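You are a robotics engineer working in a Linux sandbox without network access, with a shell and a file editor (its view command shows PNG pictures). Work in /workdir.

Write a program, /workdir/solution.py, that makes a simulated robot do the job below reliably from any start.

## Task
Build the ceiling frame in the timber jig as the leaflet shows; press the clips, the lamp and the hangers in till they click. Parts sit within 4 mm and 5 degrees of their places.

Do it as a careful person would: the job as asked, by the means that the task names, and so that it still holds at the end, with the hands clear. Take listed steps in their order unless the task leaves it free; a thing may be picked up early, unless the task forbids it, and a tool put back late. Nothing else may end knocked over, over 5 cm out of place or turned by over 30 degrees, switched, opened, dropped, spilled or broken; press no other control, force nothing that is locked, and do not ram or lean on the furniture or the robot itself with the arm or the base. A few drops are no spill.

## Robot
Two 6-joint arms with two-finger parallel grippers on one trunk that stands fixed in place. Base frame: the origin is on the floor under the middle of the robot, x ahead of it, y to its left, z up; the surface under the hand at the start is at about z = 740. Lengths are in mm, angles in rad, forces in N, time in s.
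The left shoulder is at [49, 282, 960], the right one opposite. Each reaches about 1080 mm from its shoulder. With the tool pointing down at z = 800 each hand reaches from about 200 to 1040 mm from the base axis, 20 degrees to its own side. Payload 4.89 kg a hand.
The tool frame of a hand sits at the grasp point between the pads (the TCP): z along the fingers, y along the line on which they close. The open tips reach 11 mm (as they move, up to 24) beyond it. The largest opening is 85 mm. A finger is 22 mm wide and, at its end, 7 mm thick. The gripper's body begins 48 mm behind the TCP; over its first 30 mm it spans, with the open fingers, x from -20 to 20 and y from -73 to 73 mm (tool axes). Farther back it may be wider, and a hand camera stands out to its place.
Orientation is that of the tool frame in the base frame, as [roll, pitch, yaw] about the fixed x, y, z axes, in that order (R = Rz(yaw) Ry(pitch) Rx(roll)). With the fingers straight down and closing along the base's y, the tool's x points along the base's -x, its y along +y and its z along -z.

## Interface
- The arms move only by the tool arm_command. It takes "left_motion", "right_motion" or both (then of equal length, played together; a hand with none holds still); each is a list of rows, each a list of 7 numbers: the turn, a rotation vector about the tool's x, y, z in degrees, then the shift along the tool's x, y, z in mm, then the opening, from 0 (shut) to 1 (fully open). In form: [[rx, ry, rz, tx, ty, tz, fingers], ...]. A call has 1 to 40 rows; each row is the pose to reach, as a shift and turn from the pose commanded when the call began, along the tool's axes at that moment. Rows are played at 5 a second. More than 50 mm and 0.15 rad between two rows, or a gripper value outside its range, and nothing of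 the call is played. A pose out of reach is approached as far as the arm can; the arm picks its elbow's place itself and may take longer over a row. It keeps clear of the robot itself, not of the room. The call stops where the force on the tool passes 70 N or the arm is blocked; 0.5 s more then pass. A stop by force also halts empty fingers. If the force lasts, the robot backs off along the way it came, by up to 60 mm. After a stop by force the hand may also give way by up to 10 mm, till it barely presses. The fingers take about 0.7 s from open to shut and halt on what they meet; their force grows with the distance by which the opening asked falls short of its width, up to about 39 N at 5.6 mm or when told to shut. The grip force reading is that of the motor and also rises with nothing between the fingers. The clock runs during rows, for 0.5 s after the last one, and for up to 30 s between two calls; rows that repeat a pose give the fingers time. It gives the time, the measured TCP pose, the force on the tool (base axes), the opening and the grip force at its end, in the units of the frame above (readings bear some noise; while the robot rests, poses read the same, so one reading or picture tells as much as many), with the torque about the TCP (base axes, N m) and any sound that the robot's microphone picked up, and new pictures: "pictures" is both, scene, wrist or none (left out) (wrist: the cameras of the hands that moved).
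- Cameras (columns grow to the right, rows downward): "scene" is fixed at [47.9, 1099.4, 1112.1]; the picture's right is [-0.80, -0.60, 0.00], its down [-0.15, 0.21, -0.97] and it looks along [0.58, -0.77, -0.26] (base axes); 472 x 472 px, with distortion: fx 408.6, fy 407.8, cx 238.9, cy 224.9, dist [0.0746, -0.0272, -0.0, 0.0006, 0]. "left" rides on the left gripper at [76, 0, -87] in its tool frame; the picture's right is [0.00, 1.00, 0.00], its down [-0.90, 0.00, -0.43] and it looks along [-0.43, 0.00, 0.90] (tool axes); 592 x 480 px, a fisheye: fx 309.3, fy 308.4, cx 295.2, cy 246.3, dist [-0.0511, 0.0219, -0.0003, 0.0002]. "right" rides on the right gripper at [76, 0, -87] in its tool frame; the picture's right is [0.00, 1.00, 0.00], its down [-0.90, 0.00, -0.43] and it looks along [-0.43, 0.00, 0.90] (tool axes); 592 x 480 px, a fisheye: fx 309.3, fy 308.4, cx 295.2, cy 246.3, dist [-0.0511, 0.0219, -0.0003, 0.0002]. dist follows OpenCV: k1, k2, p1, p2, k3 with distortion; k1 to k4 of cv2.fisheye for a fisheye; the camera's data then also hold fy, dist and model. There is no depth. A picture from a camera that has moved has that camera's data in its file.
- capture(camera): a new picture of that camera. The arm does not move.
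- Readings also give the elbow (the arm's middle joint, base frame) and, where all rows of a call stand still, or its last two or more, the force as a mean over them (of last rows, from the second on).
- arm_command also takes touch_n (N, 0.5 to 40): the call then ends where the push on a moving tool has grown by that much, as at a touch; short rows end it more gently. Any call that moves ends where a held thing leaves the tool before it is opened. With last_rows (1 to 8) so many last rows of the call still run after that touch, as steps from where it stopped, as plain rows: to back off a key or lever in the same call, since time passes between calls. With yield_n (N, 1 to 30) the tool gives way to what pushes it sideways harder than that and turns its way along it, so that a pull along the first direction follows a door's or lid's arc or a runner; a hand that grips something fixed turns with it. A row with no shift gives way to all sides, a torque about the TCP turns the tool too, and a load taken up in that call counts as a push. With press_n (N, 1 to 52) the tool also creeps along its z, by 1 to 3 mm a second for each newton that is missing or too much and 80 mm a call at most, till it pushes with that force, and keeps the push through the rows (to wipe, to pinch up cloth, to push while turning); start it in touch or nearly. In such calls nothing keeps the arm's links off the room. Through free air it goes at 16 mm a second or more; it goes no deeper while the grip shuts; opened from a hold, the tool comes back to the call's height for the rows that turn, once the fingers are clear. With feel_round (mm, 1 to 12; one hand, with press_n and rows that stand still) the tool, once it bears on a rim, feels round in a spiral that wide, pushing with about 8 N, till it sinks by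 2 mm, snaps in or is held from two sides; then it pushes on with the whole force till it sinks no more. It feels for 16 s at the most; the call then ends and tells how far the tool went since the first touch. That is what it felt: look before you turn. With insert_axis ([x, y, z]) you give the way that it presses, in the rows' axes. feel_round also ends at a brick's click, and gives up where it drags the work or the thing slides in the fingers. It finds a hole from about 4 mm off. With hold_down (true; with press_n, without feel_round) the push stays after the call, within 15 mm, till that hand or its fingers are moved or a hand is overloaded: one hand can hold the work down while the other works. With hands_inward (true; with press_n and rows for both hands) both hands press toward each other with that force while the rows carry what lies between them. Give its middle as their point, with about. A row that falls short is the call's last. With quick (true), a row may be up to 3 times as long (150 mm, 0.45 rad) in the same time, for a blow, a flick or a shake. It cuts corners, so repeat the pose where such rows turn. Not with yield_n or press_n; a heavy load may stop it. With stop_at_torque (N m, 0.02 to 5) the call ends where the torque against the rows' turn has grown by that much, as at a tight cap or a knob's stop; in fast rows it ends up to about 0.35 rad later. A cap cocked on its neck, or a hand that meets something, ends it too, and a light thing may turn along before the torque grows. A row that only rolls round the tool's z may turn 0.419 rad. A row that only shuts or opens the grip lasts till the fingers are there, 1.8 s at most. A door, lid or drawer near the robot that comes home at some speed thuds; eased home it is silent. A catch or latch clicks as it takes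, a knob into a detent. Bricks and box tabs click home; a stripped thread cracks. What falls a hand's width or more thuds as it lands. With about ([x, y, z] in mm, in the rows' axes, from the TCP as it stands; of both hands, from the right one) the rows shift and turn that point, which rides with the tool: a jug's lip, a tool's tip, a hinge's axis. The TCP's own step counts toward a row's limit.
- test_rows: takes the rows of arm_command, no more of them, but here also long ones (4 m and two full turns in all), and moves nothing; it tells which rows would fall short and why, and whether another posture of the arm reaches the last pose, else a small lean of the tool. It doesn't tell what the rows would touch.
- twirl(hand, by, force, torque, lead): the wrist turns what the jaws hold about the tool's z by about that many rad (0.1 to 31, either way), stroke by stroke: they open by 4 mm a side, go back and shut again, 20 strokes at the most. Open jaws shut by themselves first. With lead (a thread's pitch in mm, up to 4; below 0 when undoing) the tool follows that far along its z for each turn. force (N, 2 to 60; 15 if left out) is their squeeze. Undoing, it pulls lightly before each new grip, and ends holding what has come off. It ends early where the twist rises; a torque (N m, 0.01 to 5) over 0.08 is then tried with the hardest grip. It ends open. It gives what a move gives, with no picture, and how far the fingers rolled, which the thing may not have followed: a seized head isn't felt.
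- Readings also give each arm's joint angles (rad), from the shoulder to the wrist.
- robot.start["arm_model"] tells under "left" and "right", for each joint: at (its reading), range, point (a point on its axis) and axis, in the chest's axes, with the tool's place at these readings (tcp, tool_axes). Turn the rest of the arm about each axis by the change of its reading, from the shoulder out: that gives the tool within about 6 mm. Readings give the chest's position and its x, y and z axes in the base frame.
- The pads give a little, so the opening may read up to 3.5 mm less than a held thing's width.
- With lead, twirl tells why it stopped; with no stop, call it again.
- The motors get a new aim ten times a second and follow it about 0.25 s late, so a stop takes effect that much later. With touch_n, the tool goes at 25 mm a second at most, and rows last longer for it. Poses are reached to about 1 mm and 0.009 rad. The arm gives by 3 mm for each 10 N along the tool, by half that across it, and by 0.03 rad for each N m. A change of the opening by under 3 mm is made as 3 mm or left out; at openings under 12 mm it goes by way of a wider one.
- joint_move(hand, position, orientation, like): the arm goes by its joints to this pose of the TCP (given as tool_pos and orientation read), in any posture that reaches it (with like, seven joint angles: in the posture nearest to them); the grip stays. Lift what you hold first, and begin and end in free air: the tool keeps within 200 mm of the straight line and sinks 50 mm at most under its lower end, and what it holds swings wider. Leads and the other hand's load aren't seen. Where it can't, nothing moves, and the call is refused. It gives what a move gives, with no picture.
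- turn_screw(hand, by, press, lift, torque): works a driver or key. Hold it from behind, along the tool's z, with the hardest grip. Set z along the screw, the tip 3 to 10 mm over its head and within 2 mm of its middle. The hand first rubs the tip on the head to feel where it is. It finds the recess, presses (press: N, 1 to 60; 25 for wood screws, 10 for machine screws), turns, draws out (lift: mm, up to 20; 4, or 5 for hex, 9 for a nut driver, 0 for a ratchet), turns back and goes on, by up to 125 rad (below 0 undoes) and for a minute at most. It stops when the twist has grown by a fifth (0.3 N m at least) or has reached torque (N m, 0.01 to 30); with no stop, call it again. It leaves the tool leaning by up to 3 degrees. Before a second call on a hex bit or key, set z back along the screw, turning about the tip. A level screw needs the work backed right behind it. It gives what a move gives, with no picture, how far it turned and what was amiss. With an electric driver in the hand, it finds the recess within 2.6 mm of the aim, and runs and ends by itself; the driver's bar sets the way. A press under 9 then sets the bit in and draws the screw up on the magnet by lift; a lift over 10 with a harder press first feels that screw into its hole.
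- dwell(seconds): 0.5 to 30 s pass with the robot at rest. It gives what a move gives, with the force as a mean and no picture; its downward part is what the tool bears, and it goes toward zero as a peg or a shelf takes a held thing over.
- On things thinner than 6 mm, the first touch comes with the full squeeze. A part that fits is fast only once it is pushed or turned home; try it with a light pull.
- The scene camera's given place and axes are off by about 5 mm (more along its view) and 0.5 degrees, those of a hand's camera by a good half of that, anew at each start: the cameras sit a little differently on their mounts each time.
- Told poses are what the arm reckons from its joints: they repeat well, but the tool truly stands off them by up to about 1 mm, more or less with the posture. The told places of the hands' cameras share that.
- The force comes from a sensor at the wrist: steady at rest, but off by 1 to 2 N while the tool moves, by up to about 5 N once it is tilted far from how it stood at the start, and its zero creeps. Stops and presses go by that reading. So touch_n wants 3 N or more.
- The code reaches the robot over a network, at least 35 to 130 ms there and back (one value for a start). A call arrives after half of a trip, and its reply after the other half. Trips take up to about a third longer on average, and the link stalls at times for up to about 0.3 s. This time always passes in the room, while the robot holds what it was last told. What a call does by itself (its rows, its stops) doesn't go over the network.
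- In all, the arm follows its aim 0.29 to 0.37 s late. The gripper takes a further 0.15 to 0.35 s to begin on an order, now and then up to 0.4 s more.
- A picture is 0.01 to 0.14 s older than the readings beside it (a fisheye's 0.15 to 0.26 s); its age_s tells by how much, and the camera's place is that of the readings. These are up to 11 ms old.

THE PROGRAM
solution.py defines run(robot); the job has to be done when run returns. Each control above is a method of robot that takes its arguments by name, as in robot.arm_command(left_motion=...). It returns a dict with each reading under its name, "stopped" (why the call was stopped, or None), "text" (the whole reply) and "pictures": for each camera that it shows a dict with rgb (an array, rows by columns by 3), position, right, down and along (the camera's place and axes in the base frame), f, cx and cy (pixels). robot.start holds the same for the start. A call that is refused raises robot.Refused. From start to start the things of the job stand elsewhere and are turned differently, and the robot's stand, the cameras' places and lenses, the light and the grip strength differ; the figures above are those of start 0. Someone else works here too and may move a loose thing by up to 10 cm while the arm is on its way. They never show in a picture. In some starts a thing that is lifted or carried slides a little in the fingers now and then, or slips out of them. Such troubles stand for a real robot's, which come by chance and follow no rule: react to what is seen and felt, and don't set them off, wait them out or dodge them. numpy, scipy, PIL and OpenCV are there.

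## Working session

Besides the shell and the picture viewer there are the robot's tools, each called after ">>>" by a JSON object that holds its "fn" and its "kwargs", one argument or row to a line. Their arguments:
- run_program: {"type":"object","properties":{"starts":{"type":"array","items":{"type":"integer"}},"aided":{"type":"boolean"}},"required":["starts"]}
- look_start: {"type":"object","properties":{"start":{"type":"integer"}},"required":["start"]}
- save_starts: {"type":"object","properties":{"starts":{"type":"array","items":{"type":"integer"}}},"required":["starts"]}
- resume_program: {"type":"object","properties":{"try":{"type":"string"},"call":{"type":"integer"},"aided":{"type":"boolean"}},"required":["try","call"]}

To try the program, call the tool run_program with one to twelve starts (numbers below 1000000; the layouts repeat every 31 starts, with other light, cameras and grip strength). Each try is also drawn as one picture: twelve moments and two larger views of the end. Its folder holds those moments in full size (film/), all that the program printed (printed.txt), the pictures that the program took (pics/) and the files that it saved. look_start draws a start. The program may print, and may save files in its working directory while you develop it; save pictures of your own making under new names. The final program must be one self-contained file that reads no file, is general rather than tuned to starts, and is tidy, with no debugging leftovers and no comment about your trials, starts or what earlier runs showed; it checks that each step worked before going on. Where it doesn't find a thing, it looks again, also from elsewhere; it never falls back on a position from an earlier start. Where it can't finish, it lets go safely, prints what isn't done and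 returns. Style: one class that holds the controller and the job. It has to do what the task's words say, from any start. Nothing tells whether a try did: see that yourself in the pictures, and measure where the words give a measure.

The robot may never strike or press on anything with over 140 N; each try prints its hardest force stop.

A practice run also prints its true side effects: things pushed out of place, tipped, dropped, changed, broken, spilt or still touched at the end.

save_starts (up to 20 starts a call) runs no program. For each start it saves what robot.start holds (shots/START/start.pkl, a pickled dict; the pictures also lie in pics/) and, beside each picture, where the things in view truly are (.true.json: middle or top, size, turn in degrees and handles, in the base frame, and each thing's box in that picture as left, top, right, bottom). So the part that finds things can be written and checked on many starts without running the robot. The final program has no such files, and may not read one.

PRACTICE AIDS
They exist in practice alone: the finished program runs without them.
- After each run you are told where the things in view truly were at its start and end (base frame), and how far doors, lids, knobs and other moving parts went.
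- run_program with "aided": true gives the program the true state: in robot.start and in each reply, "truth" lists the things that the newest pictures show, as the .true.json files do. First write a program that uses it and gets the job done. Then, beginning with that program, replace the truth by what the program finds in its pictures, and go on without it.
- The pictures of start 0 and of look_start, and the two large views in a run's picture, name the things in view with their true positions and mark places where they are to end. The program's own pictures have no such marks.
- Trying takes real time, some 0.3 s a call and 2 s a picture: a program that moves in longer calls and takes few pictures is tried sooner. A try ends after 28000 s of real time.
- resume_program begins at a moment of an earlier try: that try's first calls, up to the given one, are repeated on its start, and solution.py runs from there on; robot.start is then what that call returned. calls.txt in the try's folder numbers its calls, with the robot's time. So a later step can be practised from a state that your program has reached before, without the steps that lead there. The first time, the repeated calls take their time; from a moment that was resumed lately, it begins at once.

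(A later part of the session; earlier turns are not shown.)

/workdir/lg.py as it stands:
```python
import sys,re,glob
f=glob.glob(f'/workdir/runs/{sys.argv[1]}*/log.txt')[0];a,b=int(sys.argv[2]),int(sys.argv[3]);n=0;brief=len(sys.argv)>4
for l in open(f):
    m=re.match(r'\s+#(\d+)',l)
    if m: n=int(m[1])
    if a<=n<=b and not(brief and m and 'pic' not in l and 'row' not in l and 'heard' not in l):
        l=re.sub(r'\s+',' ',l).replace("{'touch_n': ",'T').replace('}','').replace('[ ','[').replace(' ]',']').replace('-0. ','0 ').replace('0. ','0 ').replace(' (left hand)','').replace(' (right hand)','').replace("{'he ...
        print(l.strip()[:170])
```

```bash
cd /workdir; cat src/f_job.py; cat src/b_arm.py
```

```text
# ---------------------------------------------------------------- the controller and the job

HIGH = 1060.0
SURVEYS = [{"left": [(520, 250, 0), (560, 560, 0), (790, 560, -75), (790, 230, 75)],
            "right": [(520, -380, 0), (560, -80, 0), (790, -100, -75), (790, -380, 75)]},
           {"left": [(650, 100, 60), (680, 400, -50), (650, 680, 40), (830, 400, 0)],
            "right": [(650, 50, -60), (680, -250, 50), (650, -550, -40), (830, -250, 0)]}]
PARKED = {"left": shift(400, 620, HIGH) @ DOWN, "right": shift(400, -620, HIGH) @ DOWN}
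TRIES = [(0, 0), (0, 0), (0, 1.5), (0, -1.5), (2, 0), (-2, 0)]  # offsets from the seat, till a part goes home
HARDEST_PUSH = 32.0


class FrameBuilder:
    """Builds the ceiling frame. A step that goes wrong raises RuntimeError; the builder looks again and retries."""

    def __init__(self, robot):
        self.robot, self.reading = robot, robot.start
        self.cameras = {hand: Record(mount=np.zeros(6), cast=np.zeros(2)) for hand in HANDS}
        self.jaws = dict.fromkeys(HANDS, FULL_OPENING)
        self.things = []
        self.jig = self.top = self.held = None

    # ------------------------------------------------------------ moving and looking

    def tool(self, hand):
        pose = shift(*self.reading[f"{hand}_tool_pos"])
        pose[:3, :3] = Rotation.from_euler("xyz", self.reading[f"{hand}_orientation"]).as_matrix()
        return pose

    def width(self, hand):
        return float(np.clip(self.reading[f"{hand}_grip_width"], 0, FULL_OPENING))

    def play(self, hand, poses, **options):
        """Move through tool poses. Returns why the arm stopped short, or None."""
        for first in range(0, len(poses), 38):
            steps = [as_nudge(inverse(self.tool(hand)) @ pose) for pose in poses[first:first + 38]]
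            rows = [[*map(float, step[[3, 4, 5, 0, 1, 2]]), self.jaws[hand] / FULL_OPENING] for step in steps]
            try:
                self.reading = self.robot.arm_command(**{f"{hand}_motion": rows}, **options)
            except self.robot.Refused as refusal:
                raise RuntimeError(f"the move was refused: {refusal}") from refusal
            if self.held and self.held.hand == hand:
                part = self.held.part
                part.pose = self.tool(hand) @ self.held.offset
                part.clicked |= any(sound in str(self.reading.get("heard")) for sound in ("snap", "click"))
                empty = self.width(hand) < max(self.held.grasp.width - 8, 2)
                if empty or "left the tool" in str(self.reading["stopped"]):
                    self.held, part.pose = None, raised(part.pose, TABLE - centre(part)[2])
                    raise RuntimeError("the part slipped out of the fingers")
            if self.reading["stopped"]:
                return self.reading["stopped"]
        return None

    def line(self, hand, goal, stride=30.0, **options):
        return self.play(hand, between(hand, self.tool(hand), goal, stride), **options)

    def rise(self, hand, height, stride=30.0, **options):
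        return self.line(hand, raised(self.tool(hand), height), stride, **options)

    def grip(self, hand, opening):
        self.jaws[hand] = min(opening, FULL_OPENING)
        self.play(hand, [self.tool(hand)])

    def others(self, part):
        return [thing for thing in self.things if thing is not part]

    def built(self):
        return [thing for thing in self.things if thing is self.jig or thing.place is not None]

    def travel(self, hand, goal):
        """Go to a pose by a free way, with the other hand out of the way, and come to rest there."""
        if goal is not PARKED[hand]:
            self.park(HANDS[hand == "left"])
        balls, things = hand_balls(round(max(self.jaws[hand], self.width(hand)))), self.things
        if self.held and self.held.hand == hand:
            load = apply(self.held.offset, self.held.part.kind.bulk.points)
            balls, things = np.vstack([balls, np.c_[load, np.zeros(len(load))]]), self.others(self.held.part)
        poses = route(hand, self.tool(hand), goal, balls, things, 30.0 if self.held else 45.0)
        if poses is None:
            raise RuntimeError("no free way")
        stopped = self.play(hand, poses + [goal] * 2)
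        if stopped or apart(self.tool(hand), goal)[0] > 8:
            raise RuntimeError(stopped or "the arm fell short")

    def park(self, hand):
        if apart(self.tool(hand), PARKED[hand])[0] > 20:
            self.travel(hand, PARKED[hand])

    def look(self, hand):
        picture = self.robot.capture(camera=hand)["pictures"][hand]
        return make_view(picture, self.cameras[hand], self.tool(hand), self.width(hand))

    def look_round(self, spot, hands):
        """Pictures of a spot from near by and from several sides."""
        views = []
        for hand, yaw in itertools.product(hands, (-70, 0, 70)):
            poses = lookouts(hand, spot, yaw, self.things)
            if len(poses) and len(views) < 3:
                self.jaws[hand] = FULL_OPENING
                with contextlib.suppress(RuntimeError):
                    self.travel(hand, poses[0])
                    views.append(self.look(hand))
                    anchor(views[-1], self.built(), self.things)
        return views

    # ------------------------------------------------------------ finding the things

    def missing(self, sort):
        return sort.count - sum(thing.kind is sort for thing in self.things)

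    def spot_things(self, views, fixed, least):
        """Add to the fixed things those that these pictures show lying on the table."""
        plan = plan_view(views, (250, -800), (1500, 1000), fixed)
        self.top, self.things = self.top if fixed else table_top(plan), list(fixed)
        for usual in (True, False):
            for sort in filter(self.missing, SORTS):
                rests = sort.rests[:1] if usual else sort.rests
                self.things += find(sort, self.missing(sort), rests, plan, self.top, views, self.things, least)

    def survey(self):
        """Look over the whole table, if need be from a second set of places, and find all that is not yet built."""
        views, fixed = [], self.built()
        for stations in SURVEYS:
            for hand in HANDS:
                self.jaws[hand] = FULL_OPENING
                for x, y, yaw in stations[hand]:
                    with contextlib.suppress(RuntimeError):
                        self.travel(hand, shift(x, y, HIGH) @ turn("z", yaw) @ DOWN)
                        views.append(self.look(hand))
            if not fixed:
                fingers = [sight_fingers(camera, views) for camera in self.cameras.values()]
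                for least in (0.35, 0.5):
                    self.spot_things(views, fixed, least)
                    calibrate([thing for thing in self.things if thing.kind not in (LEAFLET, LAMP)], views, fingers)
            else:
                self.spot_things(views, fixed, 0.5)
            if not any(map(self.missing, SORTS)):
                break
        if self.missing(JIG) or self.missing(LEAFLET):
            raise RuntimeError("the jig or the leaflet is not to be seen")
        self.jig = self.things[0]
        for sort in filter(self.missing, SORTS):
            clues = [surprises(view, self.things, self.top) for view in views]
            for spot in hot_spots(sort, clues, centre(self.jig), 680, 3):
                part = loose_thing(sort, shift(*spot - sort.middle))
                if self.missing(sort) and self.relocate(part, HANDS[::1 if spot[1] > 0 else -1]):
                    self.things.append(part)

    def relocate(self, part, hands):
        """Find a part again that may have been moved or may have fallen. Returns whether it was found."""
        spot, others = np.r_[centre(part)[:2], TABLE + 30], self.others(part)
        views = self.look_round(spot, hands)
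        if len(views) < 2:
            return False
        plan = plan_view(views, spot[:2] - 240, spot[:2] + 240, others)
        results = [Record(**vars(agreement([found], views, others)), pose=found.pose)
                   for found in find(part.kind, 1, part.kind.rests, plan, self.top, views, others)]
        if not results or results[0].edges < 0.8:
            askew = find_askew(part, views, others, self.top)
            self.note("askew", askew and (apply(askew.pose, part.kind.middle), askew.pose[2, :3], askew.edges, askew.score), [r.edges for r in results])
            if askew and askew.edges > 0.5 and merit(askew) > max([0.45] + [merit(flat) + 0.05 for flat in results]):
                results = [askew]
        if results:
            part.pose = results[0].pose
        return bool(results)

    def jig_in_view(self, view):
        """The jig's pose as this picture shows it, with all that is seated in it."""
        error = displacement(view, self.built(), [self.held.part] if self.held else [])
        return self.jig.pose if error is None else error @ self.jig.pose

    # ------------------------------------------------------------ handling a part

    def look_closely(self, hand, part, wary):
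        """Refine a part's pose from a hand above it. When wary, any sign that it was moved counts as a mishap."""
        resting, before = rests_on_table(part), part.pose
        spread = np.add(level_spread(part.kind, 13), (0, 0, 3, 0, 0, 0)) if resting else (5, 5, 3, 2, 2, 3)
        starts = [(0, 0, z, 0, 0, 0) for z in (0, 2.5, -2.5)]
        results = fits_from(part, starts, [self.look(hand)], self.things, spread)
        seen = max(results, key=lambda result: result.edges * result.score)
        part.pose = raised(seen.pose, before[2, 3] - seen.pose[2, 3] if resting else 0)
        self.note("close", as_nudge(inverse(before) @ seen.pose), seen.edges, seen.colours)
        moved = misfit(part.kind, before, part.pose)[0] > 8 or (part.kind.doubt and seen.edges < 0.8)
        if seen.edges < (0.45 if seen.score > 0.45 else 0.7) or (wary and moved):
            raise RuntimeError("the part is not where it was")

    def take(self, plan, wary):
        """Look at a part from close by, grip it and lift it."""
        hand, part, grasp = plan.hand, plan.part, plan.grasp
        self.jaws[hand] = access(hand, part.pose @ grasp.pose, grasp.width, self.others(part))[1]
        self.travel(hand, backed(part.pose @ grasp.pose, HOVER))
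        self.look_closely(hand, part, wary)
        tool = part.pose @ grasp.pose
        cost, self.jaws[hand] = access(hand, tool, grasp.width, self.others(part))
        if np.isinf(cost):
            raise RuntimeError("no room for the fingers")
        self.line(hand, backed(tool, HOVER - 10))
        if self.line(hand, tool, 10.0, touch_n=6) and apart(self.tool(hand), tool)[0] > 4:
            raise RuntimeError("the fingers met something")
        self.grip(hand, 0)
        if abs(self.width(hand) - grasp.width) > min(4, 0.7 * grasp.width):
            raise RuntimeError("the grasp missed")
        squared = nudge(as_nudge(inverse(self.tool(hand)) @ tool) * (1, 0, 1, 0, 1, 0))
        self.held = Record(part=part, hand=hand, offset=squared @ inverse(grasp.pose), grasp=grasp)
        if not rests_on_table(part) and self.rise(hand, 30, 5.0, touch_n=12):
            self.held = None
            raise RuntimeError("the part is caught")
        if self.rise(hand, 50):
            raise RuntimeError("the lift was stopped")
        self.fit_in_hand(hand, self.look(hand))

    def fit_in_hand(self, hand, view):
        """See how the part lies in the fingers now."""
        part, tool = self.held.part, self.tool(hand)
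        if self.held.grasp.firm:
            part.pose = fit_held(part, view, tool @ shift(z=tip_reach(self.width(hand)) - BITE)).pose
            self.held.offset = inverse(tool) @ part.pose

    def hover(self, hand, pose, height):
        """Bring the held part over a pose, allowing for any slide in the fingers. Returns a picture from there."""
        for _ in range(3):
            self.travel(hand, raised(pose @ inverse(self.held.offset), height))
            view = self.look(hand)
            self.fit_in_hand(hand, view)
            distance, angle = apart(self.held.part.pose, raised(pose, height))
            if distance < 8 and angle < 4:
                break
        opening = min(round(self.width(hand) + 8), FULL_OPENING)
        if clearance(hand, pose @ inverse(self.held.offset), hand_balls(opening), self.others(self.held.part))[0] < 0:
            raise RuntimeError("no room for the hand with this hold")
        return view

    def let_go(self, hand):
        self.held = None
        self.grip(hand, max(self.jaws[hand], self.width(hand) + 10))
        self.line(hand, backed(self.tool(hand), HOVER))

    def lay_down(self, hand, pose):
        """Carry the held part to a pose on the table, lower it till it is borne, and let go."""
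        part = self.held.part
        self.hover(hand, pose, 40)
        tool = pose @ inverse(self.held.offset)
        self.line(hand, raised(tool, 18))
        self.line(hand, raised(tool, -20), 4.0, touch_n=4)
        part.pose = pose
        self.let_go(hand)

    def free_hand(self, hand):
        """Set down what the hand holds, on a free spot if it can, else right below; open it and draw it clear."""
        for pose in resting_places(self.held, self.others(self.held.part), self.top)[:3] if self.held else []:
            with contextlib.suppress(RuntimeError):
                if self.held:
                    return self.lay_down(hand, pose)
        with contextlib.suppress(RuntimeError):
            if self.held:
                self.rise(hand, TABLE + 30 - self.tool(hand)[2, 3], 5.0, touch_n=4)
        with contextlib.suppress(RuntimeError):
            self.let_go(hand)

    def press(self, hand, tool):
        """Push the held part down till it clicks or the push is as hard as it may be, then ease off."""
        idle, aim = self.reading[f"{hand}_ft_force"][2], self.tool(hand)[2, 3]
        for depth in (aim - tool[2, 3] + 9, 4, 4, 4, 4, 4):
            self.rise(hand, -depth, 2.0)
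            aim -= depth
            hard = self.reading[f"{hand}_ft_force"][2] - idle > HARDEST_PUSH
            if self.held.part.clicked or hard or self.tool(hand)[2, 3] < tool[2, 3] - 6:
                break
        self.rise(hand, self.tool(hand)[2, 3] - aim, 4.0)

    def lower(self, hand, tool, step):
        """Lower the held part into its seat and press it home. If that fails, draw it out. Returns whether it sits."""
        part = self.held.part
        part.clicked = False
        self.line(hand, raised(tool, step.entry + 14), 10.0)
        self.line(hand, raised(tool, step.entry + 3), 5.0, touch_n=6)
        for force in (6, 13):
            self.line(hand, raised(tool, -5), 3.0, touch_n=force)
            height = self.tool(hand)[2, 3] - tool[2, 3]
            self.note("touch", (self.tool(hand) - tool)[:3, 3])
            if height < 2.5 and not step.presses:
                return True
            if height < 6 and step.presses:
                for aside in step.presses:
                    if aside and not part.clicked:
                        self.line(hand, shift(*aside * self.jig.pose[:3, 0]) @ raised(tool, height + 2), 1.5)
                    if not part.clicked:
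                        self.press(hand, tool)
                break
        for _ in range(3 if step.presses else 0):  # little by little, as the part may yet snap in
            if not part.clicked:
                self.rise(hand, 3, 1.5)
        if not part.clicked:
            self.line(hand, raised(tool, step.entry + 12), 5.0)
        return part.clicked

    def insert(self, plan, step):
        """Put the held part into its seat, let go and see that it sits."""
        hand, part = plan.hand, plan.part
        place, along = inverse(self.jig.pose) @ plan.end, 0.0
        for attempt, (x, y) in enumerate(TRIES):
            before = self.held.offset
            jig = self.jig_in_view(self.hover(hand, plan.end, step.entry + 24))
            tipped = as_nudge(inverse(before) @ self.held.offset)[4]
            if attempt and part.kind.doubt and abs(tipped) > 1:  # one end of a channel has caught: shun that end
                along += 2.5 * np.sign(tipped)
            distance, angle = apart(inverse(self.held.offset), plan.grasp.pose)
            if distance > 16 or angle > 14:
                raise RuntimeError("the part has slid too far in the fingers")
            if self.lower(hand, jig @ place @ shift(along + x, y) @ inverse(self.held.offset), step):
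                break
        else:
            raise RuntimeError("the part does not go home")
        self.let_go(hand)
        self.play(hand, [self.tool(hand)] * 2)
        view = self.look(hand)
        jig = self.jig_in_view(view)
        part.pose = jig @ place
        seen = fit([part], [view], self.things, (5, 5, 0, 0, 0, 4))
        self.note("seated", as_nudge(inverse(jig @ place) @ part.pose), seen.edges)
        part.pose = self.jig.pose @ (place if part.clicked else inverse(jig) @ part.pose)
        if seen.edges < (0.35 if part.clicked else 0.6) or not self.settle(part, step):
            raise RuntimeError("the part does not sit in its place")

    # ------------------------------------------------------------ the job

    def open_places(self, step):
        taken = [thing.place[:3, 3] for thing in self.built() if thing.kind is step.kind]
        return [place for place in step.places if not any(np.allclose(place[:3, 3], spot, atol=1) for spot in taken)]

    def settle(self, part, step):
        """Count a part as built if it lies in one of its places and, where it has to, has clicked there."""
        for place in self.open_places(step):
            distance, angle = misfit(part.kind, part.pose, self.jig.pose @ place)
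            if (part.clicked and distance < 6) if step.presses else max(distance, angle) < 3:
                part.place = place
        return part.place is not None

    def choose(self, step, barred):
        """Which part to take next and how: straight to a seat if possible, else to a spot for a new grasp."""
        parts = [thing for thing in self.things if thing.kind is step.kind and thing.place is None]
        parts = [part for part in parts if not rests_on_table(part)] or parts
        takings = [picks(part, part.pose, self.others(part), barred) for part in parts]
        seats = [self.jig.pose @ place @ step.kind.twins for place in self.open_places(step)]
        plans = [transfer(part, taking, ends, self.others(part), True)
                 for part, taking in zip(parts, takings) for ends in seats]
        if not any(plan and plan.cost < 14 for plan in plans):
            plans += [relay(part, taking, seats[0], self.others(part), self.top)
                      for part, taking in zip(parts, takings)]
        return min(filter(None, plans), key=lambda plan: plan.cost + 4 * (not plan.direct), default=None)

    def carry_out(self, step):
        """Seat all parts of one step."""
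        failed = []
        for _ in range(10 + 3 * len(step.places)):
            if not self.open_places(step):
                return
            plan = self.choose(step, [key for key in failed if failed.count(key) > 1])
            if plan is None:
                if None in failed:
                    break
                failed = [None]
                self.survey()
                continue
            try:
                self.take(plan, not failed)
                if plan.direct:
                    self.insert(plan, step)
                    failed = []
                else:
                    self.lay_down(plan.hand, plan.end)
            except RuntimeError as trouble:
                print(f"{step.kind.name}: {trouble}; looking again")
                failed.append(plan.key)
                self.free_hand(plan.hand)
                if not self.relocate(plan.part, HANDS[::1 if plan.hand == "left" else -1]):
                    self.survey()
                for part in [thing for thing in self.things if thing.kind is step.kind and thing.place is None]:
                    self.settle(part, step)
        if self.open_places(step):
            raise RuntimeError(f"a {step.kind.name} could not be seated")

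    def build(self):
        try:
            for hand, camera in self.cameras.items():
                picture = self.robot.start["pictures"][hand]
                camera.cast = colour_cast(make_view(picture, camera, self.tool(hand), self.width(hand)))
                self.rise(hand, HIGH - self.tool(hand)[2, 3])
            self.survey()
            for step in STEPS:
                self.carry_out(step)
        except RuntimeError as trouble:
            print(f"Stopped: {trouble}. Not done:",
                  ", ".join(step.kind.name for step in STEPS for _ in self.open_places(step)))
        for hand in HANDS:
            with contextlib.suppress(RuntimeError):
                self.park(hand)


def run(robot):
    FrameBuilder(robot).build()


# ---------------------------------------------------------------- the arms

HANDS = ("left", "right")
DOWN = turn("y", 180)
MIRROR = np.diag([1.0, -1.0, 1.0, 1.0])
SHOULDER = np.array([60.0, 420.0, 960.0])
UPPER_ARM, FOREARM, SIDE_STEP, WRIST, TOOL = 425.0, 392.0, 134.0, 100.0, 242.0
JOINT_LOW = np.array([-2.9, -1.55, 0.16, -1.08, 0.35, -2.95])
JOINT_HIGH = np.array([2.9, 1.9, 2.55, 4.7, 2.8, 2.95])
FULL_OPENING = 85.0


def posture(hand, poses):
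    """Joint angles, whether they are allowed, and the arm's skeleton for tool poses. The right arm mirrors the left."""
    poses = np.reshape(poses, (-1, 4, 4))
    if hand == "right":
        poses = MIRROR @ poses @ MIRROR
    tool_x, tool_z = poses[:, :3, 0], poses[:, :3, 2]
    wrist = poses[:, :3, 3] - TOOL * tool_z - SHOULDER
    heading = np.arctan2(wrist[:, 1], wrist[:, 0]) + np.arcsin(np.minimum(SIDE_STEP / np.hypot(*wrist[:, :2].T), 1))
    ahead = np.stack([np.cos(heading), np.sin(heading), 0 * heading], axis=1)
    aside = np.cross(UP, ahead)
    pitch = np.arctan2(-(tool_z * ahead).sum(1), -tool_z[:, 2])
    link = np.cos(pitch)[:, None] * ahead - np.sin(pitch)[:, None] * UP
    knuckle = wrist - WRIST * link
    out, up = (knuckle * ahead).sum(1), knuckle[:, 2]
    bend = np.arccos(np.clip((out ** 2 + up ** 2 - UPPER_ARM ** 2 - FOREARM ** 2) / (2 * UPPER_ARM * FOREARM), -1, 1))
    lean = np.arctan2(out, up) - np.arctan2(FOREARM * np.sin(bend), UPPER_ARM + FOREARM * np.cos(bend))
    swing = np.arccos(np.clip(-(tool_z * aside).sum(1), -1, 1))
    roll = np.arctan2((tool_x * np.cross(tool_z, link)).sum(1), -(tool_x * link).sum(1))
    joints = np.stack([-heading, lean, bend, lean + bend - pitch, swing, roll], axis=1)
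    elbow = UPPER_ARM * (np.sin(lean)[:, None] * ahead + np.cos(lean)[:, None] * UP)
    forearm_end = knuckle + 127 * aside
    skeleton = [wrist, (wrist + knuckle) / 2, knuckle, knuckle + 63 * aside, forearm_end]
    skeleton += [forearm_end + (elbow - forearm_end) * s for s in np.linspace(1 / 6, 1, 6)]
    skeleton = (np.stack(skeleton, axis=1) + SHOULDER) * (1, 1 if hand == "left" else -1, 1)
    return joints, ((joints > JOINT_LOW) & (joints < JOINT_HIGH)).all(axis=1), skeleton


def tool_axes(hand, joints):
    """The tool's orientation at these joint angles."""
    heading, lean, bend, wrist, swing, roll = np.degrees(joints)
    pose = (turn("z", -heading) @ turn("y", lean + bend - wrist) @ turn("x", swing - 90) @ DOWN @ turn("z", -roll))
    return pose if hand == "left" else MIRROR @ pose @ MIRROR


def tip_reach(opening):
    """How far the fingertips stand beyond the TCP."""
    return np.sqrt(57.5 ** 2 - (opening / 2 - 5.7) ** 2) - 33.0
```

```bash
cd /workdir; python lg.py 021_start134 170 300 b | cut -c1-200; echo ------; python lg.py 021_start143 205 345 b | cut -c1-200 | grep -v "^#.* pic"
```

```text
#172 pic 42
inhand [0.5 -0.1 0.2 0 0 -0.1] e0.73
HELD true [6.8 0 24.8] mine [8.5 -0.1 25.] tilt 1 0 yaw -90.0 -90
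fit jig [-0.2 -0.3 -0.5 0 0 0.1] e0.87 c0.61 sh0.88
#175 t357 r 16 T6 [786.5 44.1 807.3] F [-1.2 0.4 -0.1] w 54.0 row 16: touch
* touch [-0.2 0.2 -0.6]
#179 pic 43
fit jig [0.1 -0.2 -0.3 0 0 0.] e0.76 c0.67 sh0.88
fit lamp b [-0.3 -0.4 0 0 0 0.1] e0.56 c0.52 sh0.76
* seated [-0.3 -0.4 0 0 0 0.1] 0.56
!! lamp bracket: the part does not sit in its place; looking again
#183 pic 44
fit jig [0 -0.5 -0.3 0 0 0.] e0.88 c0.77 sh0.96
#185 pic 45
fit jig [0.1 -0.7 -0.5 0.1 0 0.] e0.90 c0.72 sh0.99
#187 pic 46
fit jig [-0.1 -0.2 -0.4 0 0 0.] e0.87 c0.70 sh0.99
* askew (array([785. , 50.1, 782.3]), array([-0., -0., 1.]), np.float64(0.8535205727813082), np.float64(0.7393091896336895)) []
relocated True [785. 50.1 782.3] [0 0 1.] true [([785.0, 51.0, 783.0], 0)]
== spot lamp direct right cost 5.4 from [817.6 -491.4 766.6] to [785.5 49.6 760.] tilt 38,45
#189 pic 47
* close [-2.4 -0.2 0.7 0.1 0 -0.] 0.67 0.54
#194 pic 48
inhand [0.7 -0.2 0.1 0 0.7 -0.] e0.77
HELD true [15.2 0 27.6] mine [16.1 -0.2 27.6] tilt 83 84 yaw -90.0 91
#197 pic 49
inhand [-0.1 0 0.3 0.1 1.2 -0.1] e0.81
HELD true [16.1 0.4 28.] mine [16.3 -0.3 27.5] tilt 1 1 yaw -150.0 30
fit jig [0.2 -0.5 -0.1 0 0 0.1] e0.82 c0.67 sh0.92
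#200 t436 r 19 T6 [778.5 45.1 827.4] F [-1.7 1.6 1.5] w 43.9 row 19: touch
* touch [0.6 0.3 1.7]
#202 t440 r 3 [778.1 45.2 825.3] F [-3.7 0.7 23.2] w 43.9 'snap'
#207 pic 50
fit jig [0.3 -0.3 -0.4 0 0 0.1] e0.70 c0.46 sh0.93
fit spot l [1.2 0.1 0 0 0 0.] e0.68 c0.76 sh0.85
* seated [1.2 0.1 0 0 0 0.] 0.68
== ceiling hanger direct left cost 5.1 from [986.7 463.6 756.] to [785.5 -25.4 792.3] tilt 45,45
#211 pic 51
* close [-0.2 0.1 1.4 0.1 0 0.] 0.89 1.02
#216 pic 52
inhand [-0.2 0.1 0.6 0 1. 0.1] e0.95
HELD true [-18.4 0.4 -3.7] mine [-18.7 0 -2.2] tilt 90 91 yaw 21.0 -8
#217 t476 l 38 [786.6 174.8 886.7] F [0.2 2. 0.8] w 0.0 row 23: the held thing left the tool
!! ceiling hanger: the part slipped out of the fingers; looking again
#221 pic 53
fit jig [0.1 0.7 0.3 -0.1 0.1 -0.] e0.83 c0.66 sh0.86
#223 pic 54
fit jig [0.1 0.5 0 0 0 0.] e0.83 c0.70 sh0.99
#225 pic 55
fit jig [0 0.6 -0.3 0 0.1 0.1] e0.83 c0.64 sh0.99
relocated True [886. 353.6 756.] [-1. 0 0.] true [([885.0, 354.0, 756.0], 90)]
== ceiling hanger direct left cost 6.9 from [886. 353.6 756.] to [785.5 -25.4 792.3] tilt 30,60
#228 pic 56
* close [0.1 0.7 0.6 -0.1 0 0.] 0.91 0.99
#233 pic 57
inhand [0.1 0.2 0.2 0.1 -0.1 0.2] e0.78
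HELD true [22.7 -0.3 5.4] mine [23.1 0.3 5.2] tilt 90 90 yaw -147.0 106
#235 pic 58
inhand [-0.1 0 0.1 -0.1 0.1 -0.4] e0.72
HELD true [23. 0.2 5.3] mine [23. 0.1 5.3] tilt 1 1 yaw 180.0 0
fit jig [-0.1 0.6 -0.1 0 0 0.] e0.89 c0.73 sh0.79
#238 t533 l 8 T6 [769.6 -24.5 835.8] F [-0.2 3.5 0.6] w 32.0 row 8: touch
* touch [0.2 0.1 1.1]
#239 t535 l 6 [769.7 -24.8 834.3] F [0.2 4.3 15.7] w 32.0 'snap'
#244 pic 59
fit jig [-0.4 0.3 -0.5 0 0 0.] e0.85 c0.73 sh0.87
fit ceilin [0.4 0.1 0 0 0 -0.2] e0.70 c0.79 sh0.99
* seated [0.4 0.1 0 0 0 -0.2] 0.7
== ceiling hanger RELAY right cost 9.5 from [1033.3 -135. 756.] to [680.1 -188.1 756.] tilt 30,30
#249 pic 60
* close [0.1 -0.5 0.6 -0.2 0 0.] 0.9 1.01
#254 pic 61
inhand [-0.3 -0.1 -0.1 0 0.1 0.1] e0.82
HELD true [13.8 -1.1 26.] mine [13.8 0 27.1] tilt 90 90 yaw -2.0 13
#255 t590 r 14 [898.3 -160.1 818.9] F [0.2 0.5 -0.4] w 2.3 row 5: the held thing left the tool
!! ceiling hanger: the part slipped out of the fingers; looking again
#259 pic 62
fit jig [-0.1 0 -0.3 0 0 0.] e0.89 c0.73 sh0.67
#261 pic 63
fit jig [0.1 -0.6 -0.2 0 0 0.] e0.82 c0.72 sh0.98
#263 pic 64
fit jig [0 -0.9 0.2 0 0 -0.] e0.83 c0.60 sh0.91
relocated True [1017.4 -160 756.] [-1. 0 0.] true [([1017.0, -159.0, 756.0], 90)]
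== ceiling hanger RELAY right cost 9.3 from [1017.4 -160 756.] to [680.1 -188.1 756.] tilt 30,30
#265 pic 65
* close [0 0 0.3 0.2 0 -0.] 0.84 1.02
!! ceiling hanger: the grasp missed; looking again
#272 pic 66
fit jig [-0.2 -0.3 -0.1 0 0 -0.] e0.90 c0.70 sh0.13
#274 pic 67
fit jig [-0.2 -0.5 -0.1 0 0 -0.] e0.88 c0.67 sh0.86
#276 pic 68
fit jig [0.1 -0.7 0.2 0 0 0.] e0.82 c0.48 sh0.65
relocated True [1064.5 -223.2 756.] [-1. 0 0.] true [([1064.0, -223.0, 756.0], 90)]
== ceiling hanger RELAY right cost 9.2 from [1064.5 -223.2 756.] to [658.1 -210.1 756.] tilt 30,30
#278 pic 69
* close [0.2 -0.4 0 -0.2 0 -0.] 0.91 0.63
#283 pic 70
inhand [0.1 0 0.8 -0.1 0.2 -0.1] e0.82
HELD true [-13.4 1. 26.6] mine [-13.8 0 27.7] tilt 90 90 yaw -126.0 156
#285 pic 71
inhand [0.1 0 0.2 0 0.1 -0.] e0.87
HELD true [-13.2 0.7 27.1] mine [-13.8 0.1 28.] tilt 90 90 yaw 147.0 130
#287 t684 r 10 T4 [687.8 -227.3 772.7] F [0 0.7 0.4] w 32.0 row 7: touch
== ceiling hanger direct right cost 4.9 from [710 -240 756.] to [785.6 124.6 792.3] tilt 45,45
#291 pic 72
* close [-1.8 -0.2 0.4 0.1 0 -0.] 0.8 0.96
#296 pic 73
inhand [0.5 0.2 0.6 0 0.2 -0.1] e0.96
HELD true [-16.2 0 -2.2] mine [-17. 0.2 -2.4] tilt 90 90 yaw 89.0 124
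#298 pic 74
inhand [-0.2 -0.2 2.4 0 -1.5 -0.1] e0.91
HELD true [-16. 0.8 -1.7] mine [-16.7 0 -0.4] tilt 2 1 yaw 180.0 0
fit jig [0.9 -0.4 -0.2 -0.1 0.1 0.1] e0.73 c0.48 sh0.91
------
#207 t440 r 19 T6 [776.2 46.9 827.7] F [0.6 1.4 3.3] w 43.9 row 19: touch
* touch [0 -0.4 2.]
#209 t443 r 3 [776.3 47. 825.5] F [-1.4 0.5 23.5] w 43.9 'snap'
fit jig [0.2 -0.1 0.3 0 0 0.] e0.63 c0.29 sh1.00
fit spot l [1. -0.2 0 0 0 -0.] e0.65 c0.81 sh0.86
* seated [1. -0.2 0 0 0 -0.] 0.65
== ceiling hanger RELAY left cost 7.5 from [989.4 300.2 756.] to [658.1 -210.1 756.] tilt 15,15
* close [-0.2 0.8 0.6 0.6 0 -0.] 0.91 0.69
inhand [0 0.1 -0.1 0 -0.7 -0.2] e0.87
HELD true [-23.8 0.2 21.3] mine [-24.1 0.2 20.9] tilt 90 89 yaw 20.0 -75
#223 t505 l 33 [683.5 -224.6 810.8] F [-0.7 0.1 0.9] w 0.0 row 33: the held thing left the tool
!! ceiling hanger: the part slipped out of the fingers; looking again
fit jig [-0.3 -0.2 -0.2 0 0 0.] e0.89 c0.74 sh0.31
fit jig [0 -0.2 -0.3 0 0 -0.] e0.84 c0.62 sh0.74
fit jig [-0.2 -0.2 -0.1 0 0 0.] e0.86 c0.48 sh0.58
relocated True [697. -209.9 756.] [-1. 0 -0.] true [([697.0, -209.0, 756.0], 90)]
== ceiling hanger direct right cost 4.9 from [697. -209.9 756.] to [785.1 -25.4 792.3] tilt 45,45
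* close [-1.6 0.6 0.6 0 0 -0.] 0.91 1.0
inhand [0.7 0.1 0.4 0.1 0.4 -0.2] e0.95
HELD true [-16.4 0.1 -2.6] mine [-16.5 0.1 -2.9] tilt 90 90 yaw 48.0 136
inhand [-0.2 0 0.5 0 0.1 0.1] e0.93
HELD true [-15.9 -0.1 -2.7] mine [-16.7 0.1 -2.4] tilt 0 0 yaw 180.0 0
fit jig [0.8 -0.2 0 0 0.1 -0.1] e0.76 c0.53 sh0.86
#244 t564 r 9 T6 [775.5 -25.9 839.8] F [-0.2 3. 1.7] w 32.0 row 9: touch
* touch [-0.4 -0.3 1.2]
#245 t566 r 6 [775.4 -25.9 838.1] F [-0.9 0.6 17.4] w 32.0 'snap'
fit jig [1.1 -0.3 -0.3 0.1 0.1 -0.1] e0.71 c0.54 sh0.87
fit ceilin [-0.4 -0.2 0 0 0 -0.1] e0.83 c0.56 sh1.00
* seated [-0.4 -0.2 0 0 0 -0.1] 0.83
== ceiling hanger RELAY right cost 28.4 from [981.8 32.3 756.] to [710 330 740.] tilt 33,60
* close [-0.1 0.3 0.3 0.2 0 0.] 0.81 0.98
#254 t613 r 5 T6 [976. 10.5 774.3] F [2.3 1.1 -0.1] w 15.2 row 5: touch
HELD true [8.2 -0.5 27.4] mine [8.4 0 27.3] tilt 90 90 yaw 89.0 -164
HELD true [8.3 -0.2 26.8] mine [8.4 0 27.3] tilt 0 0 yaw -180.0 0
#261 t627 r 10 T4 [691.3 325.5 821.1] F [0 2.4 1.9] w 5.6 row 7: touch
== ceiling hanger direct left cost 3.0 from [710 330 799.9] to [785. 124.6 792.3] tilt 0,0
* close [-0.2 -0.2 -0.1 0 0 0.3] 0.85 0.14
#268 t648 l 5 T6 [706.3 329.7 811.4] F [-0.6 -0.4 2.] w 56.4 row 5: touch
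!! ceiling hanger: the fingers met something; looking again
fit jig [-0.1 0.4 0.4 -0.1 0 0.] e0.84 c0.51 sh0.98
fit jig [-0.1 0 0.3 -0.1 0 -0.] e0.82 c0.65 sh0.87
fit jig [0.2 -0.2 0.1 0 0 0.] e0.89 c0.60 sh0.57
* askew (array([709.1, 329.5, 800.6]), array([0., 0., 1.]), np.float64(0.842426777212575), np.float64(0.537467190239603)) []
relocated True [709.1 329.5 800.6] [0 0 1.] true [([710.0, 330.0, 800.0], 0)]
== ceiling hanger direct left cost 3.1 from [709.1 329.5 800.6] to [785. 124.6 792.3] tilt 1,0
* close [0.8 -0.1 -2.1 -0.3 0.3 -0.2] 0.81 0.15
#280 t704 l 5 T6 [706.2 329.5 811.1] F [-0.5 -0.6 1.3] w 56.4 row 5: touch
!! ceiling hanger: the fingers met something; looking again
fit jig [-0.3 0.3 0.5 -0.1 0 -0.] e0.84 c0.51 sh0.98
fit jig [0.2 0.2 0.3 -0.1 -0.1 0.] e0.83 c0.67 sh0.87
fit jig [0.1 -0.3 0.1 0 0 0.] e0.87 c0.56 sh0.57
* askew (array([709.1, 329.6, 800.8]), array([0., -0., 1.]), np.float64(0.8293183022309477), np.float64(0.5745728322112837)) []
relocated True [709.1 329.6 800.8] [0 0 1.] true [([710.0, 330.0, 800.0], 0)]
== ceiling hanger direct left cost 3.1 from [709.1 329.6 800.8] to [785. 124.6 792.3] tilt 1,0
* close [0.4 0.1 -2.1 0.2 0.3 -0.5] 0.79 0.16
#292 t759 l 5 T6 [714.3 329.9 811.4] F [-1. -0.5 1.3] w 56.4 row 5: touch
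!! ceiling hanger: the fingers met something; looking again
fit jig [-0.1 0.1 0.4 -0.1 0 -0.] e0.83 c0.49 sh0.98
fit jig [0.2 0.1 0.3 -0.1 -0.1 0.] e0.84 c0.65 sh0.87
fit jig [0.2 -0.2 -0.1 0 0 -0.] e0.89 c0.58 sh0.56
* askew (array([709.2, 328.9, 800.4]), array([-0., -0., 1.]), np.float64(0.804472124884278), np.float64(0.5344666367974523)) []
relocated True [709.2 328.9 800.4] [0 0 1.] true [([710.0, 330.0, 800.0], 0)]
== ceiling hanger direct left cost 3.5 from [709.2 328.9 800.4] to [785. 124.6 792.3] tilt 1,0
* close [-0.7 0.4 -2.1 1. -0.2 -0.3] 0.77 0.13
#304 t815 l 5 T6 [705.9 328.8 811.3] F [-0.4 -0.5 1.5] w 56.4 row 5: touch
!! ceiling hanger: the fingers met something; looking again
fit jig [-0.1 0.5 0.5 -0.1 0 0.] e0.83 c0.51 sh0.98
fit jig [0.1 0 0.2 -0.1 0 0.] e0.83 c0.67 sh0.87
fit jig [0.1 -0.1 0 0 0 0.] e0.89 c0.57 sh0.56
* askew (array([709.3, 329.1, 800.2]), array([0., 0., 1.]), np.float64(0.8186938565850997), np.float64(0.5551193818580276)) []
relocated True [709.3 329.1 800.2] [0 0 1.] true [([710.0, 330.0, 800.0], 0)]
== ceiling hanger direct left cost 3.4 from [709.3 329.1 800.2] to [785. 124.6 792.3] tilt 1,0
* close [-0.2 -0.9 0 -1.1 0.3 -0.2] 0.78 0.14
#316 t870 l 5 T6 [713.7 329. 811.4] F [-0.8 -0.6 1.4] w 56.4 row 5: touch
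!! ceiling hanger: the fingers met something; looking again
fit jig [-0.3 0.3 0.3 -0.1 0 0.] e0.83 c0.52 sh0.98
fit jig [-0.1 0 0.3 -0.1 0 -0.] e0.82 c0.65 sh0.87
fit jig [0.2 -0.1 0.1 0 0 -0.] e0.89 c0.60 sh0.56
* askew (array([709.4, 329.5, 800.2]), array([-0., -0., 1.]), np.float64(0.8515681255539103), np.float64(0.5374099784600995)) []
relocated True [709.4 329.5 800.2] [0 0 1.] true [([710.0, 330.0, 800.0], 0)]
== ceiling hanger direct left cost 3.1 from [709.4 329.5 800.2] to [785. 124.6 792.3] tilt 0,0
* close [-0.9 0.1 -2. 0.2 -0.2 0.1] 0.78 0.16
#328 t924 l 5 T6 [707.2 330.3 811.4] F [-0.8 -0.3 2.1] w 56.4 row 5: touch
!! ceiling hanger: the fingers met something; looking again
fit jig [-0.4 0.2 0.5 -0.1 0 0.] e0.83 c0.51 sh0.98
fit jig [0.1 0 0.3 -0.1 -0.1 -0.] e0.83 c0.67 sh0.87
fit jig [0.1 -0.2 0.1 0 0 0.] e0.88 c0.54 sh0.57
* askew (array([709.4, 329.3, 800.2]), array([0., 0., 1.]), np.float64(0.8212574834121544), np.float64(0.5765719507762054)) []
relocated True [709.4 329.3 800.2] [0 0 1.] true [([710.0, 330.0, 800.0], 0)]
== ceiling hanger direct left cost 3.7 from [709.4 329.3 800.2] to [785. 124.6 792.3] tilt 31,30
* close [1. -0.1 -1.7 -0.6 0.3 -0.4] 0.75 0.11
inhand [-0.2 0 -1.2 0.2 0.5 -0.1] e0.94
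HELD true [-13.2 0.6 -9.4] mine [-12.9 0.1 -8.5] tilt 0 0 yaw -178.0 2
```

```bash
cd /workdir; for r in runs/018* runs/019* runs/020* runs/021*; do echo "$r: $(cat $r/printed.txt | grep -E 'looking again|Stopped' | sed 's/; looking again//' | sort | uniq -c | tr '\n' ';' | tr -s ' ' | cut -c1-330)"; done; ls runs/021_start132 | head -20; tail -30 runs/021_start132/printed.txt
```

```text
runs/018_start105:  1 #38 Stopped: the jig or the leaflet is not to be seen. Not done: long channel, long channel, blue-ended channel, blue-ended channel, cross clip, cross clip, cross clip, cross clip, lamp bracket, spot lamp, ceiling hanger, ceiling hanger;
runs/018_start110:  1 #113 blue-ended channel: the part slipped out of the fingers; 1 #80 blue-ended channel: the part slipped out of the fingers;
runs/018_start111: 
runs/018_start113: 
runs/018_start116:  1 #229 ceiling hanger: the part slipped out of the fingers; 1 #97 cross clip: the part is not where it was;
runs/018_start152:  1 #272 ceiling hanger: the part is not where it was;
runs/019_start105:  1 #248 ceiling hanger: the part is not where it was;
runs/019_start115:  1 #181 spot lamp: the part is not where it was;
runs/019_start117:  1 #23 long channel: the part is not where it was;
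runs/019_start118:  1 #23 long channel: the part is not where it was;
runs/019_start119:  1 #93 cross clip: the part slipped out of the fingers;
runs/019_start94:  1 #200 spot lamp: the part is not where it was; 1 #79 blue-ended channel: the part is not where it was;
runs/020_start124:  1 #217 ceiling hanger: the part is not where it was;
runs/020_start126: 
runs/020_start128: 
runs/020_start129:  1 #92 cross clip: the part slipped out of the fingers;
runs/020_start130:  1 #39 long channel: the part is not where it was;
runs/020_start131: 
runs/021_start132:  1 #210 ceiling hanger: the part slipped out of the fingers; 1 #269 Stopped: a ceiling hanger could not be seated. Not done: ceiling hanger;
runs/021_start133:  1 #204 ceiling hanger: the part slipped out of the fingers;
runs/021_start134:  1 #179 lamp bracket: the part does not sit in its place; 1 #217 ceiling hanger: the part slipped out of the fingers; 1 #255 ceiling hanger: the part slipped out of the fingers; 1 #268 ceiling hanger: the grasp missed;
runs/021_start135: 
runs/021_start137: 
runs/021_start143:  1 #223 ceiling hanger: the part slipped out of the fingers; 1 #268 ceiling hanger: the fingers met something; 1 #280 ceiling hanger: the fingers met something; 1 #292 ceiling hanger: the fingers met something; 1 #304 ceiling hanger: the fingers met something; 1 #316 ceiling hanger: the fingers met something; 1 #328 ceiling hang
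calls.txt
film
film.png
log.txt
pics
printed.txt
solution.py
state020.pkl
state037.pkl
state053.pkl
state069.pkl
state086.pkl
state105.pkl
state124.pkl
state144.pkl
state165.pkl
state181.pkl
state200.pkl
state218.pkl
state232.pkl
#210 ceiling hanger: the part slipped out of the fingers; looking again
#269 Stopped: a ceiling hanger could not be seated. Not done: ceiling hanger
```

```bash
cd /workdir; cat hooks.py; cat lg.py; cat dv2.py; cat t62.py; cat t51.py
```

```text
# ---- dev hooks
import sys, pickle as _pk, traceback as _tb, copy as _cp
np.set_printoptions(precision=1,suppress=True,linewidth=200)
_F=FrameBuilder;_log=open('log.txt','w');_n=[0,0]
def _w(*a): print(*[round(float(x),2) if isinstance(x,(float,np.floating)) else x for x in a],file=_log,flush=True)
_F.note=lambda s,*a:_w('   *',*a)
_KN={id(k):k.name for k in (JIG,LEAFLET,LONG,BLUE,CLIP,BRACKET,LAMP,HANGER)}
def _state(s):
    return dict(things=[(t.kind.name,t.pose,t.place) for t in s.things],top=s.top,cams=_cp.deepcopy(s.cameras),jaws=dict(s.jaws),
      held=s.held and ([t is s.held.part for t in s.things].index(True),s.held.offset))
class _R:
    def __init__(s,r): s.r=r;s.start=r.start;s.Refused=r.Refused;s.b=None
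    def arm_command(s,**k):
        h='left' if 'left_motion' in k else 'right';rows=k[h+'_motion'];_n[1]+=1
        r=s.r.arm_command(**k)
        ex={a:b for a,b in r.items() if not a.startswith(('left','right','chest','stopped')) and a not in('text','pictures','truth','stopped','time')}
        _w(f'  #{_n[1]} t{r["time"]:.0f}',h[0],len(rows),{a:b for a,b in k.items() if 'motion' not in a} or '',np.array(r[h+'_tool_pos']),'F',np.array(r[h+'_ft_force']),'w',r[h+'_grip_width'],(r['stopped'] or '').replace('the force on the tool changed by as much as was asked','touch').replace('stopped in ','').split(';')[0][:70],ex or '')
        return r
    def capture(s,camera):
        r=s.r.capture(camera=camera);_n[1]+=1;s.b.truth=r.get('truth');p=dict(r['pictures'][camera]);p['rgb']=cv2.imencode('.png',p['rgb'])[1]
        _pk.dump(dict(pic=p,hand=camera,tool=s.b.tool(camera),w=s.b.width(camera),state=_state(s.b),call=_n[1],truth=s.b.truth),open(f'v{_n[0]:03d}.pkl','wb'));_w(f'  #{_n[1]} pic',_n[0]);_n[0]+=1
        return r
def _wrap(name,show):
    f=getattr(_F,name)
    def g(s,*a,**k):
        r=f(s,*a,**k);show(s,r,*a);return r
    setattr(_F,name,g)
def _tilt(T): return round(np.degrees(np.arccos(np.clip(-T[2,2],-1,1))))
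def _chosen(s,p,step,*a):
    _pk.dump(_state(s),open(f'state{_n[1]:03d}.pkl','wb'))
    _w('==',step.kind.name,p and f'{"direct" if p.direct else "RELAY"} {p.hand} cost {p.cost:.1f} from {centre(p.part)} to {p.end[:3,3]} tilt {_tilt(p.part.pose@p.grasp.pose)},{_tilt(p.end@p.grasp.pose)}')
_wrap('choose',_chosen)
_fh=fit_held
def fit_held(part,view,pads):
    r=_fh(part,view,pads);_w('     inhand',as_nudge(inverse(pads)@r.pose@inverse(part.pose)@pads),'e%.2f'%r.edges);return r
def _inhand(s,r,h,v):
    p=s.held.part;T=[t for t in s.truth or [] if t['name']==p.kind.name]
    if T:
        t=min(T,key=lambda t:np.linalg.norm(t['centre']-centre(p)));R=s.tool(h)
        _w('     HELD true',apply(inverse(R),t['centre']),'mine',apply(inverse(R),centre(p)),'tilt',t['tilt'],round(np.degrees(np.arccos(p.pose[2,2].clip(-1,1)))),'yaw',t['yaw'],round(np.degrees(np.arctan2(p.pose[1,0],p.pose[0,0]))))
_wrap('fit_in_hand',_inhand)
_wrap('relocate',lambda s,r,p,h:_w('   relocated',r,centre(p),p.pose[2,:3],'true',[(t['centre'],t['tilt']) for t in s.truth or [] if t['name']==p.kind.name and np.linalg.norm(t['centre']-centre(p))<120]))
_wrap('survey',lambda s,r:_w('   survey',np.round(centre(s.things[1])),round(np.degrees(np.arctan2(*s.things[1].pose[1::-1,0]))),[(t.kind.name[:4],*map(int,centre(t)[:2].round()),round(float(getattr(t,'score',0)),2)) for t in s.things if t.place is None],*[np.array2string(c.mount,precision=2) for c in s.cameras.values()]))
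_fit=fit
def fit(group,views,others,spread,frame=None):
    thing=group[0];P=thing.pose;F=level_frame(thing) if frame is None else frame;r=_fit(group,views,others,spread,frame)
    if len(views)==1 and sys._getframe(1).f_code.co_name!='fits_from': _w('     fit',thing.kind.name[:6],as_nudge(inverse(F)@thing.pose@inverse(P)@F),'e%.2f c%.2f sh%.2f'%(r.edges,r.colours,r.share))
    return r
_print=print
def print(*a,**k):
    _print(*a,**k) if k else _print('#%d'%_n[1],*a)
    if not k: _print('!!',*a,file=_log,flush=True)
def run(robot):
    r=_R(robot)
    b=r.b=_F(r)
    try:
        if RESUME:
            st=_pk.load(open(RESUME,'rb'));K={k.name:k for k in (JIG,LEAFLET,LONG,BLUE,CLIP,BRACKET,LAMP,HANGER)};_n[1]=int(RESUME[-7:-4])
            b.things=[Record(kind=K[n],pose=p,place=pl,score=1.,clicked=False) for n,p,pl in st['things']];b.jig=b.things[0];b.top=st['top'];b.cameras=st['cams'];b.jaws=st['jaws']
            for step in STEPS: b.carry_out(step)
            for h in HANDS: b.park(h)
        else: b.build()
    except Exception: print(_tb.format_exc()[-900:])
import sys,re,glob
f=glob.glob(f'/workdir/runs/{sys.argv[1]}*/log.txt')[0];a,b=int(sys.argv[2]),int(sys.argv[3]);n=0;brief=len(sys.argv)>4
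for l in open(f):
    m=re.match(r'\s+#(\d+)',l)
    if m: n=int(m[1])
    if a<=n<=b and not(brief and m and 'pic' not in l and 'row' not in l and 'heard' not in l):
        l=re.sub(r'\s+',' ',l).replace("{'touch_n': ",'T').replace('}','').replace('[ ','[').replace(' ]',']').replace('-0. ','0 ').replace('0. ','0 ').replace(' (left hand)','').replace(' (right hand)','').replace("{'heard': ",'')
        print(l.strip()[:170])
import glob,pickle,sys,re,ast,time
for f in sorted(glob.glob('/workdir/src/[a-e]_*.py')): exec(compile(open(f).read(),f,'exec'))
from dv import grid,mkview
from t7 import TR,SV,LEAF,survey
np.set_printoptions(precision=2,suppress=True,linewidth=220)
def views_of(s):
    S=pickle.load(open(f'/workdir/runs/007_start{s}/survey.pkl','rb'))
    cams={d['hand']:Record(mount=np.zeros(6),cast=colour_cast(make_view(d['pic'],Record(mount=np.zeros(6),cast=np.zeros(2)),d['tool'],d['w']))) for d in S[:2]}
    V=[]
    for d in S: v=make_view(d['pic'],cams[d['hand']],d['tool'],d['w']);v.rgb=d['pic']['rgb'];V.append(v)
    return V,cams
def draw(v,things,scale=1,others=None,size=None,gam=.8):
    im=cv2.resize((255*np.clip((v.tone/255.)**2,0,1)**gam).astype(np.uint8),None,fx=scale,fy=scale,interpolation=cv2.INTER_CUBIC);c=None
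    for t in things:
        e=edges(t,v,things if others is None else others)
        if e:
            uv=(e.pixels+.5)*scale-.5
            if c is None: c=((uv.min(0)+uv.max(0))/2).astype(int)
            for u in uv: cv2.circle(im,tuple(np.round(u*16).astype(int).tolist()),10 if scale<1.5 else 16,(255,0,0),-1,cv2.LINE_AA,4)
    if size:
        c=(np.array(im.shape[1::-1])//2 if c is None else c)+size;im=np.pad(im,((size,size),(size,size),(0,0)));im=im[c[1]-size//2:c[1]+size//2,c[0]-size//2:c[0]+size//2]
    return np.rot90(im,2).copy()
PAL=np.array([(255,220,0),(0,60,255),(0,255,0),(110,130,150),(145,125,105),(255,0,255),(150,80,0),(0,90,60),(30,0,0),(0,0,0)])
def shades(v): return np.rot90(np.clip(v.shades@PAL*(.3+.7*v.free[...,None]),0,255).astype(np.uint8),2)
def tool_of(p):
    z=np.array([-.43,0,.9]);z=unit(z);M=shift(76,0,-87);M[:3,:3]=np.array([[0,1,0],np.cross(z,[0,1,0]),z]).T
    return mkview(p).told@inverse(M)
KINDS={k.name:k for k in (JIG,LEAFLET,LONG,BLUE,CLIP,BRACKET,LAMP,HANGER)}
def things_of(st): return [Record(kind=KINDS[n],pose=p,place=pl) for n,p,pl in st['things']]
def rv(run,k,cams=None):
    d=pickle.load(open(glob.glob(f'/workdir/runs/{run}*')[0]+f'/v{k:03d}.pkl','rb'));p=d['pic'];p['rgb']=cv2.imdecode(p['rgb'],1)
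    v=make_view(p,(cams or d['state']['cams'])[d['hand']],d['tool'],d['w']);v.rgb=p['rgb'];v.state=d['state'];v.things=things_of(d['state']);v.hand=d['hand'];v.w=d['w']
    v.held=d['state']['held'] and v.things[d['state']['held'][0]]
    return v
def drawm(v,t,scale=3,size=660,gam=.55,others=()):
    im=cv2.resize((255*np.clip((v.tone/255.)**2,0,1)**gam).astype(np.uint8),None,fx=scale,fy=scale,interpolation=cv2.INTER_CUBIC)
    e=edges(t,v,others);c=np.array(im.shape[1::-1])//2
    if e:
        lw=max(1.1,.45*np.linalg.norm(e.gain,axis=1).mean());m,g=matches(e,lw+.9);uv=(e.pixels+.5)*scale-.5;c=((uv.min(0)+uv.max(0))/2).astype(int)
        for u,a,b in zip(uv,m,g): cv2.circle(im,tuple(np.round(u*16).astype(int).tolist()),24 if scale>1.5 else 12,(0,200,0) if b and abs(a)<lw else (255,0,0) if b else (0,0,255),-1,cv2.LINE_AA,4)
    c=c+size;im=np.pad(im,((size,size),(size,size),(0,0)));return np.rot90(im[c[1]-size//2:c[1]+size//2,c[0]-size//2:c[0]+size//2],2).copy()
def rt(run,k): return pickle.load(open(glob.glob(f'/workdir/runs/{run}*')[0]+f'/v{k:03d}.pkl','rb'))
def nv(run): return len(glob.glob(glob.glob(f'/workdir/runs/{run}*')[0]+'/v*.pkl'))
from t14 import *
L=layouts()
for s in map(int,sys.argv[1:]):
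    b=builder(*L[s]);o=[];t0=time.time()
    for st in STEPS[:-1]:
        for t,pl in zip([t for t in b.things if t.kind is st.kind],st.places): t.place=pl;t.pose=b.jig.pose@pl
    st=STEPS[-1]
    while b.open_places(st):
        p=b.choose(st,[])
        if p is None: o.append('FAIL');break
        o.append(f'{"" if p.direct else "R"}{p.hand[0]}{p.cost:.0f}/{tilt(p.part.pose@p.grasp.pose)},{tilt(p.end@p.grasp.pose)} g{p.grasp.cost} w{p.grasp.width} {centre(p.part)[:2].round()} up{p.end[2,2]:.0f}')
        p.part.pose=p.end
        if p.direct: p.part.place=inverse(b.jig.pose)@p.end
    print(s,'%.0fs'%(time.time()-t0),*o,sep=' | ',flush=True)
from t14 import *
from t50 import plot
L=layouts();ims=[]
for s,x,y in [eval(a) for a in sys.argv[1:]]:
    T,top=L[s];ims.append(plot(T,top));p=min(T,key=lambda t:np.linalg.norm(centre(t)[:2]-(x,y)));O=[t for t in T if t is not p]
    print(s,p.kind.name,centre(p).round(),'z',p.pose[:3,2],'x',p.pose[:3,0])
    for h in HANDS:
        o=[]
        for g in p.kind.grasps:
            tool=p.pose@g.pose
            if abs(tool[2,1])<.9 and tool[2,2]<-.2:
                j=[posture(h,backed(tool,d))[0][0] for d in (0,70)];sl=np.min([np.minimum(q-JOINT_LOW,JOINT_HIGH-q) for q in j],0)
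                if sl.min()>-.05:
                    B=hand_balls(round(g.width+9));P=[backed(tool,d) for d in(0,28,55)]
                    o.append('w%d t%d jaw%.2f j%d %.2f c%.0f tab%.0f'%(g.width,tilt(tool),tool[2,1],sl.argmin(),sl.min(),clearance(h,P,B,O).min(),(apply(tool,B[:,:3])[:,2]-B[:,3]).min()-TABLE))
        print('    ',h,len(o),*sorted(set(o))[:10],sep=' | ')
grid(ims,2)
```

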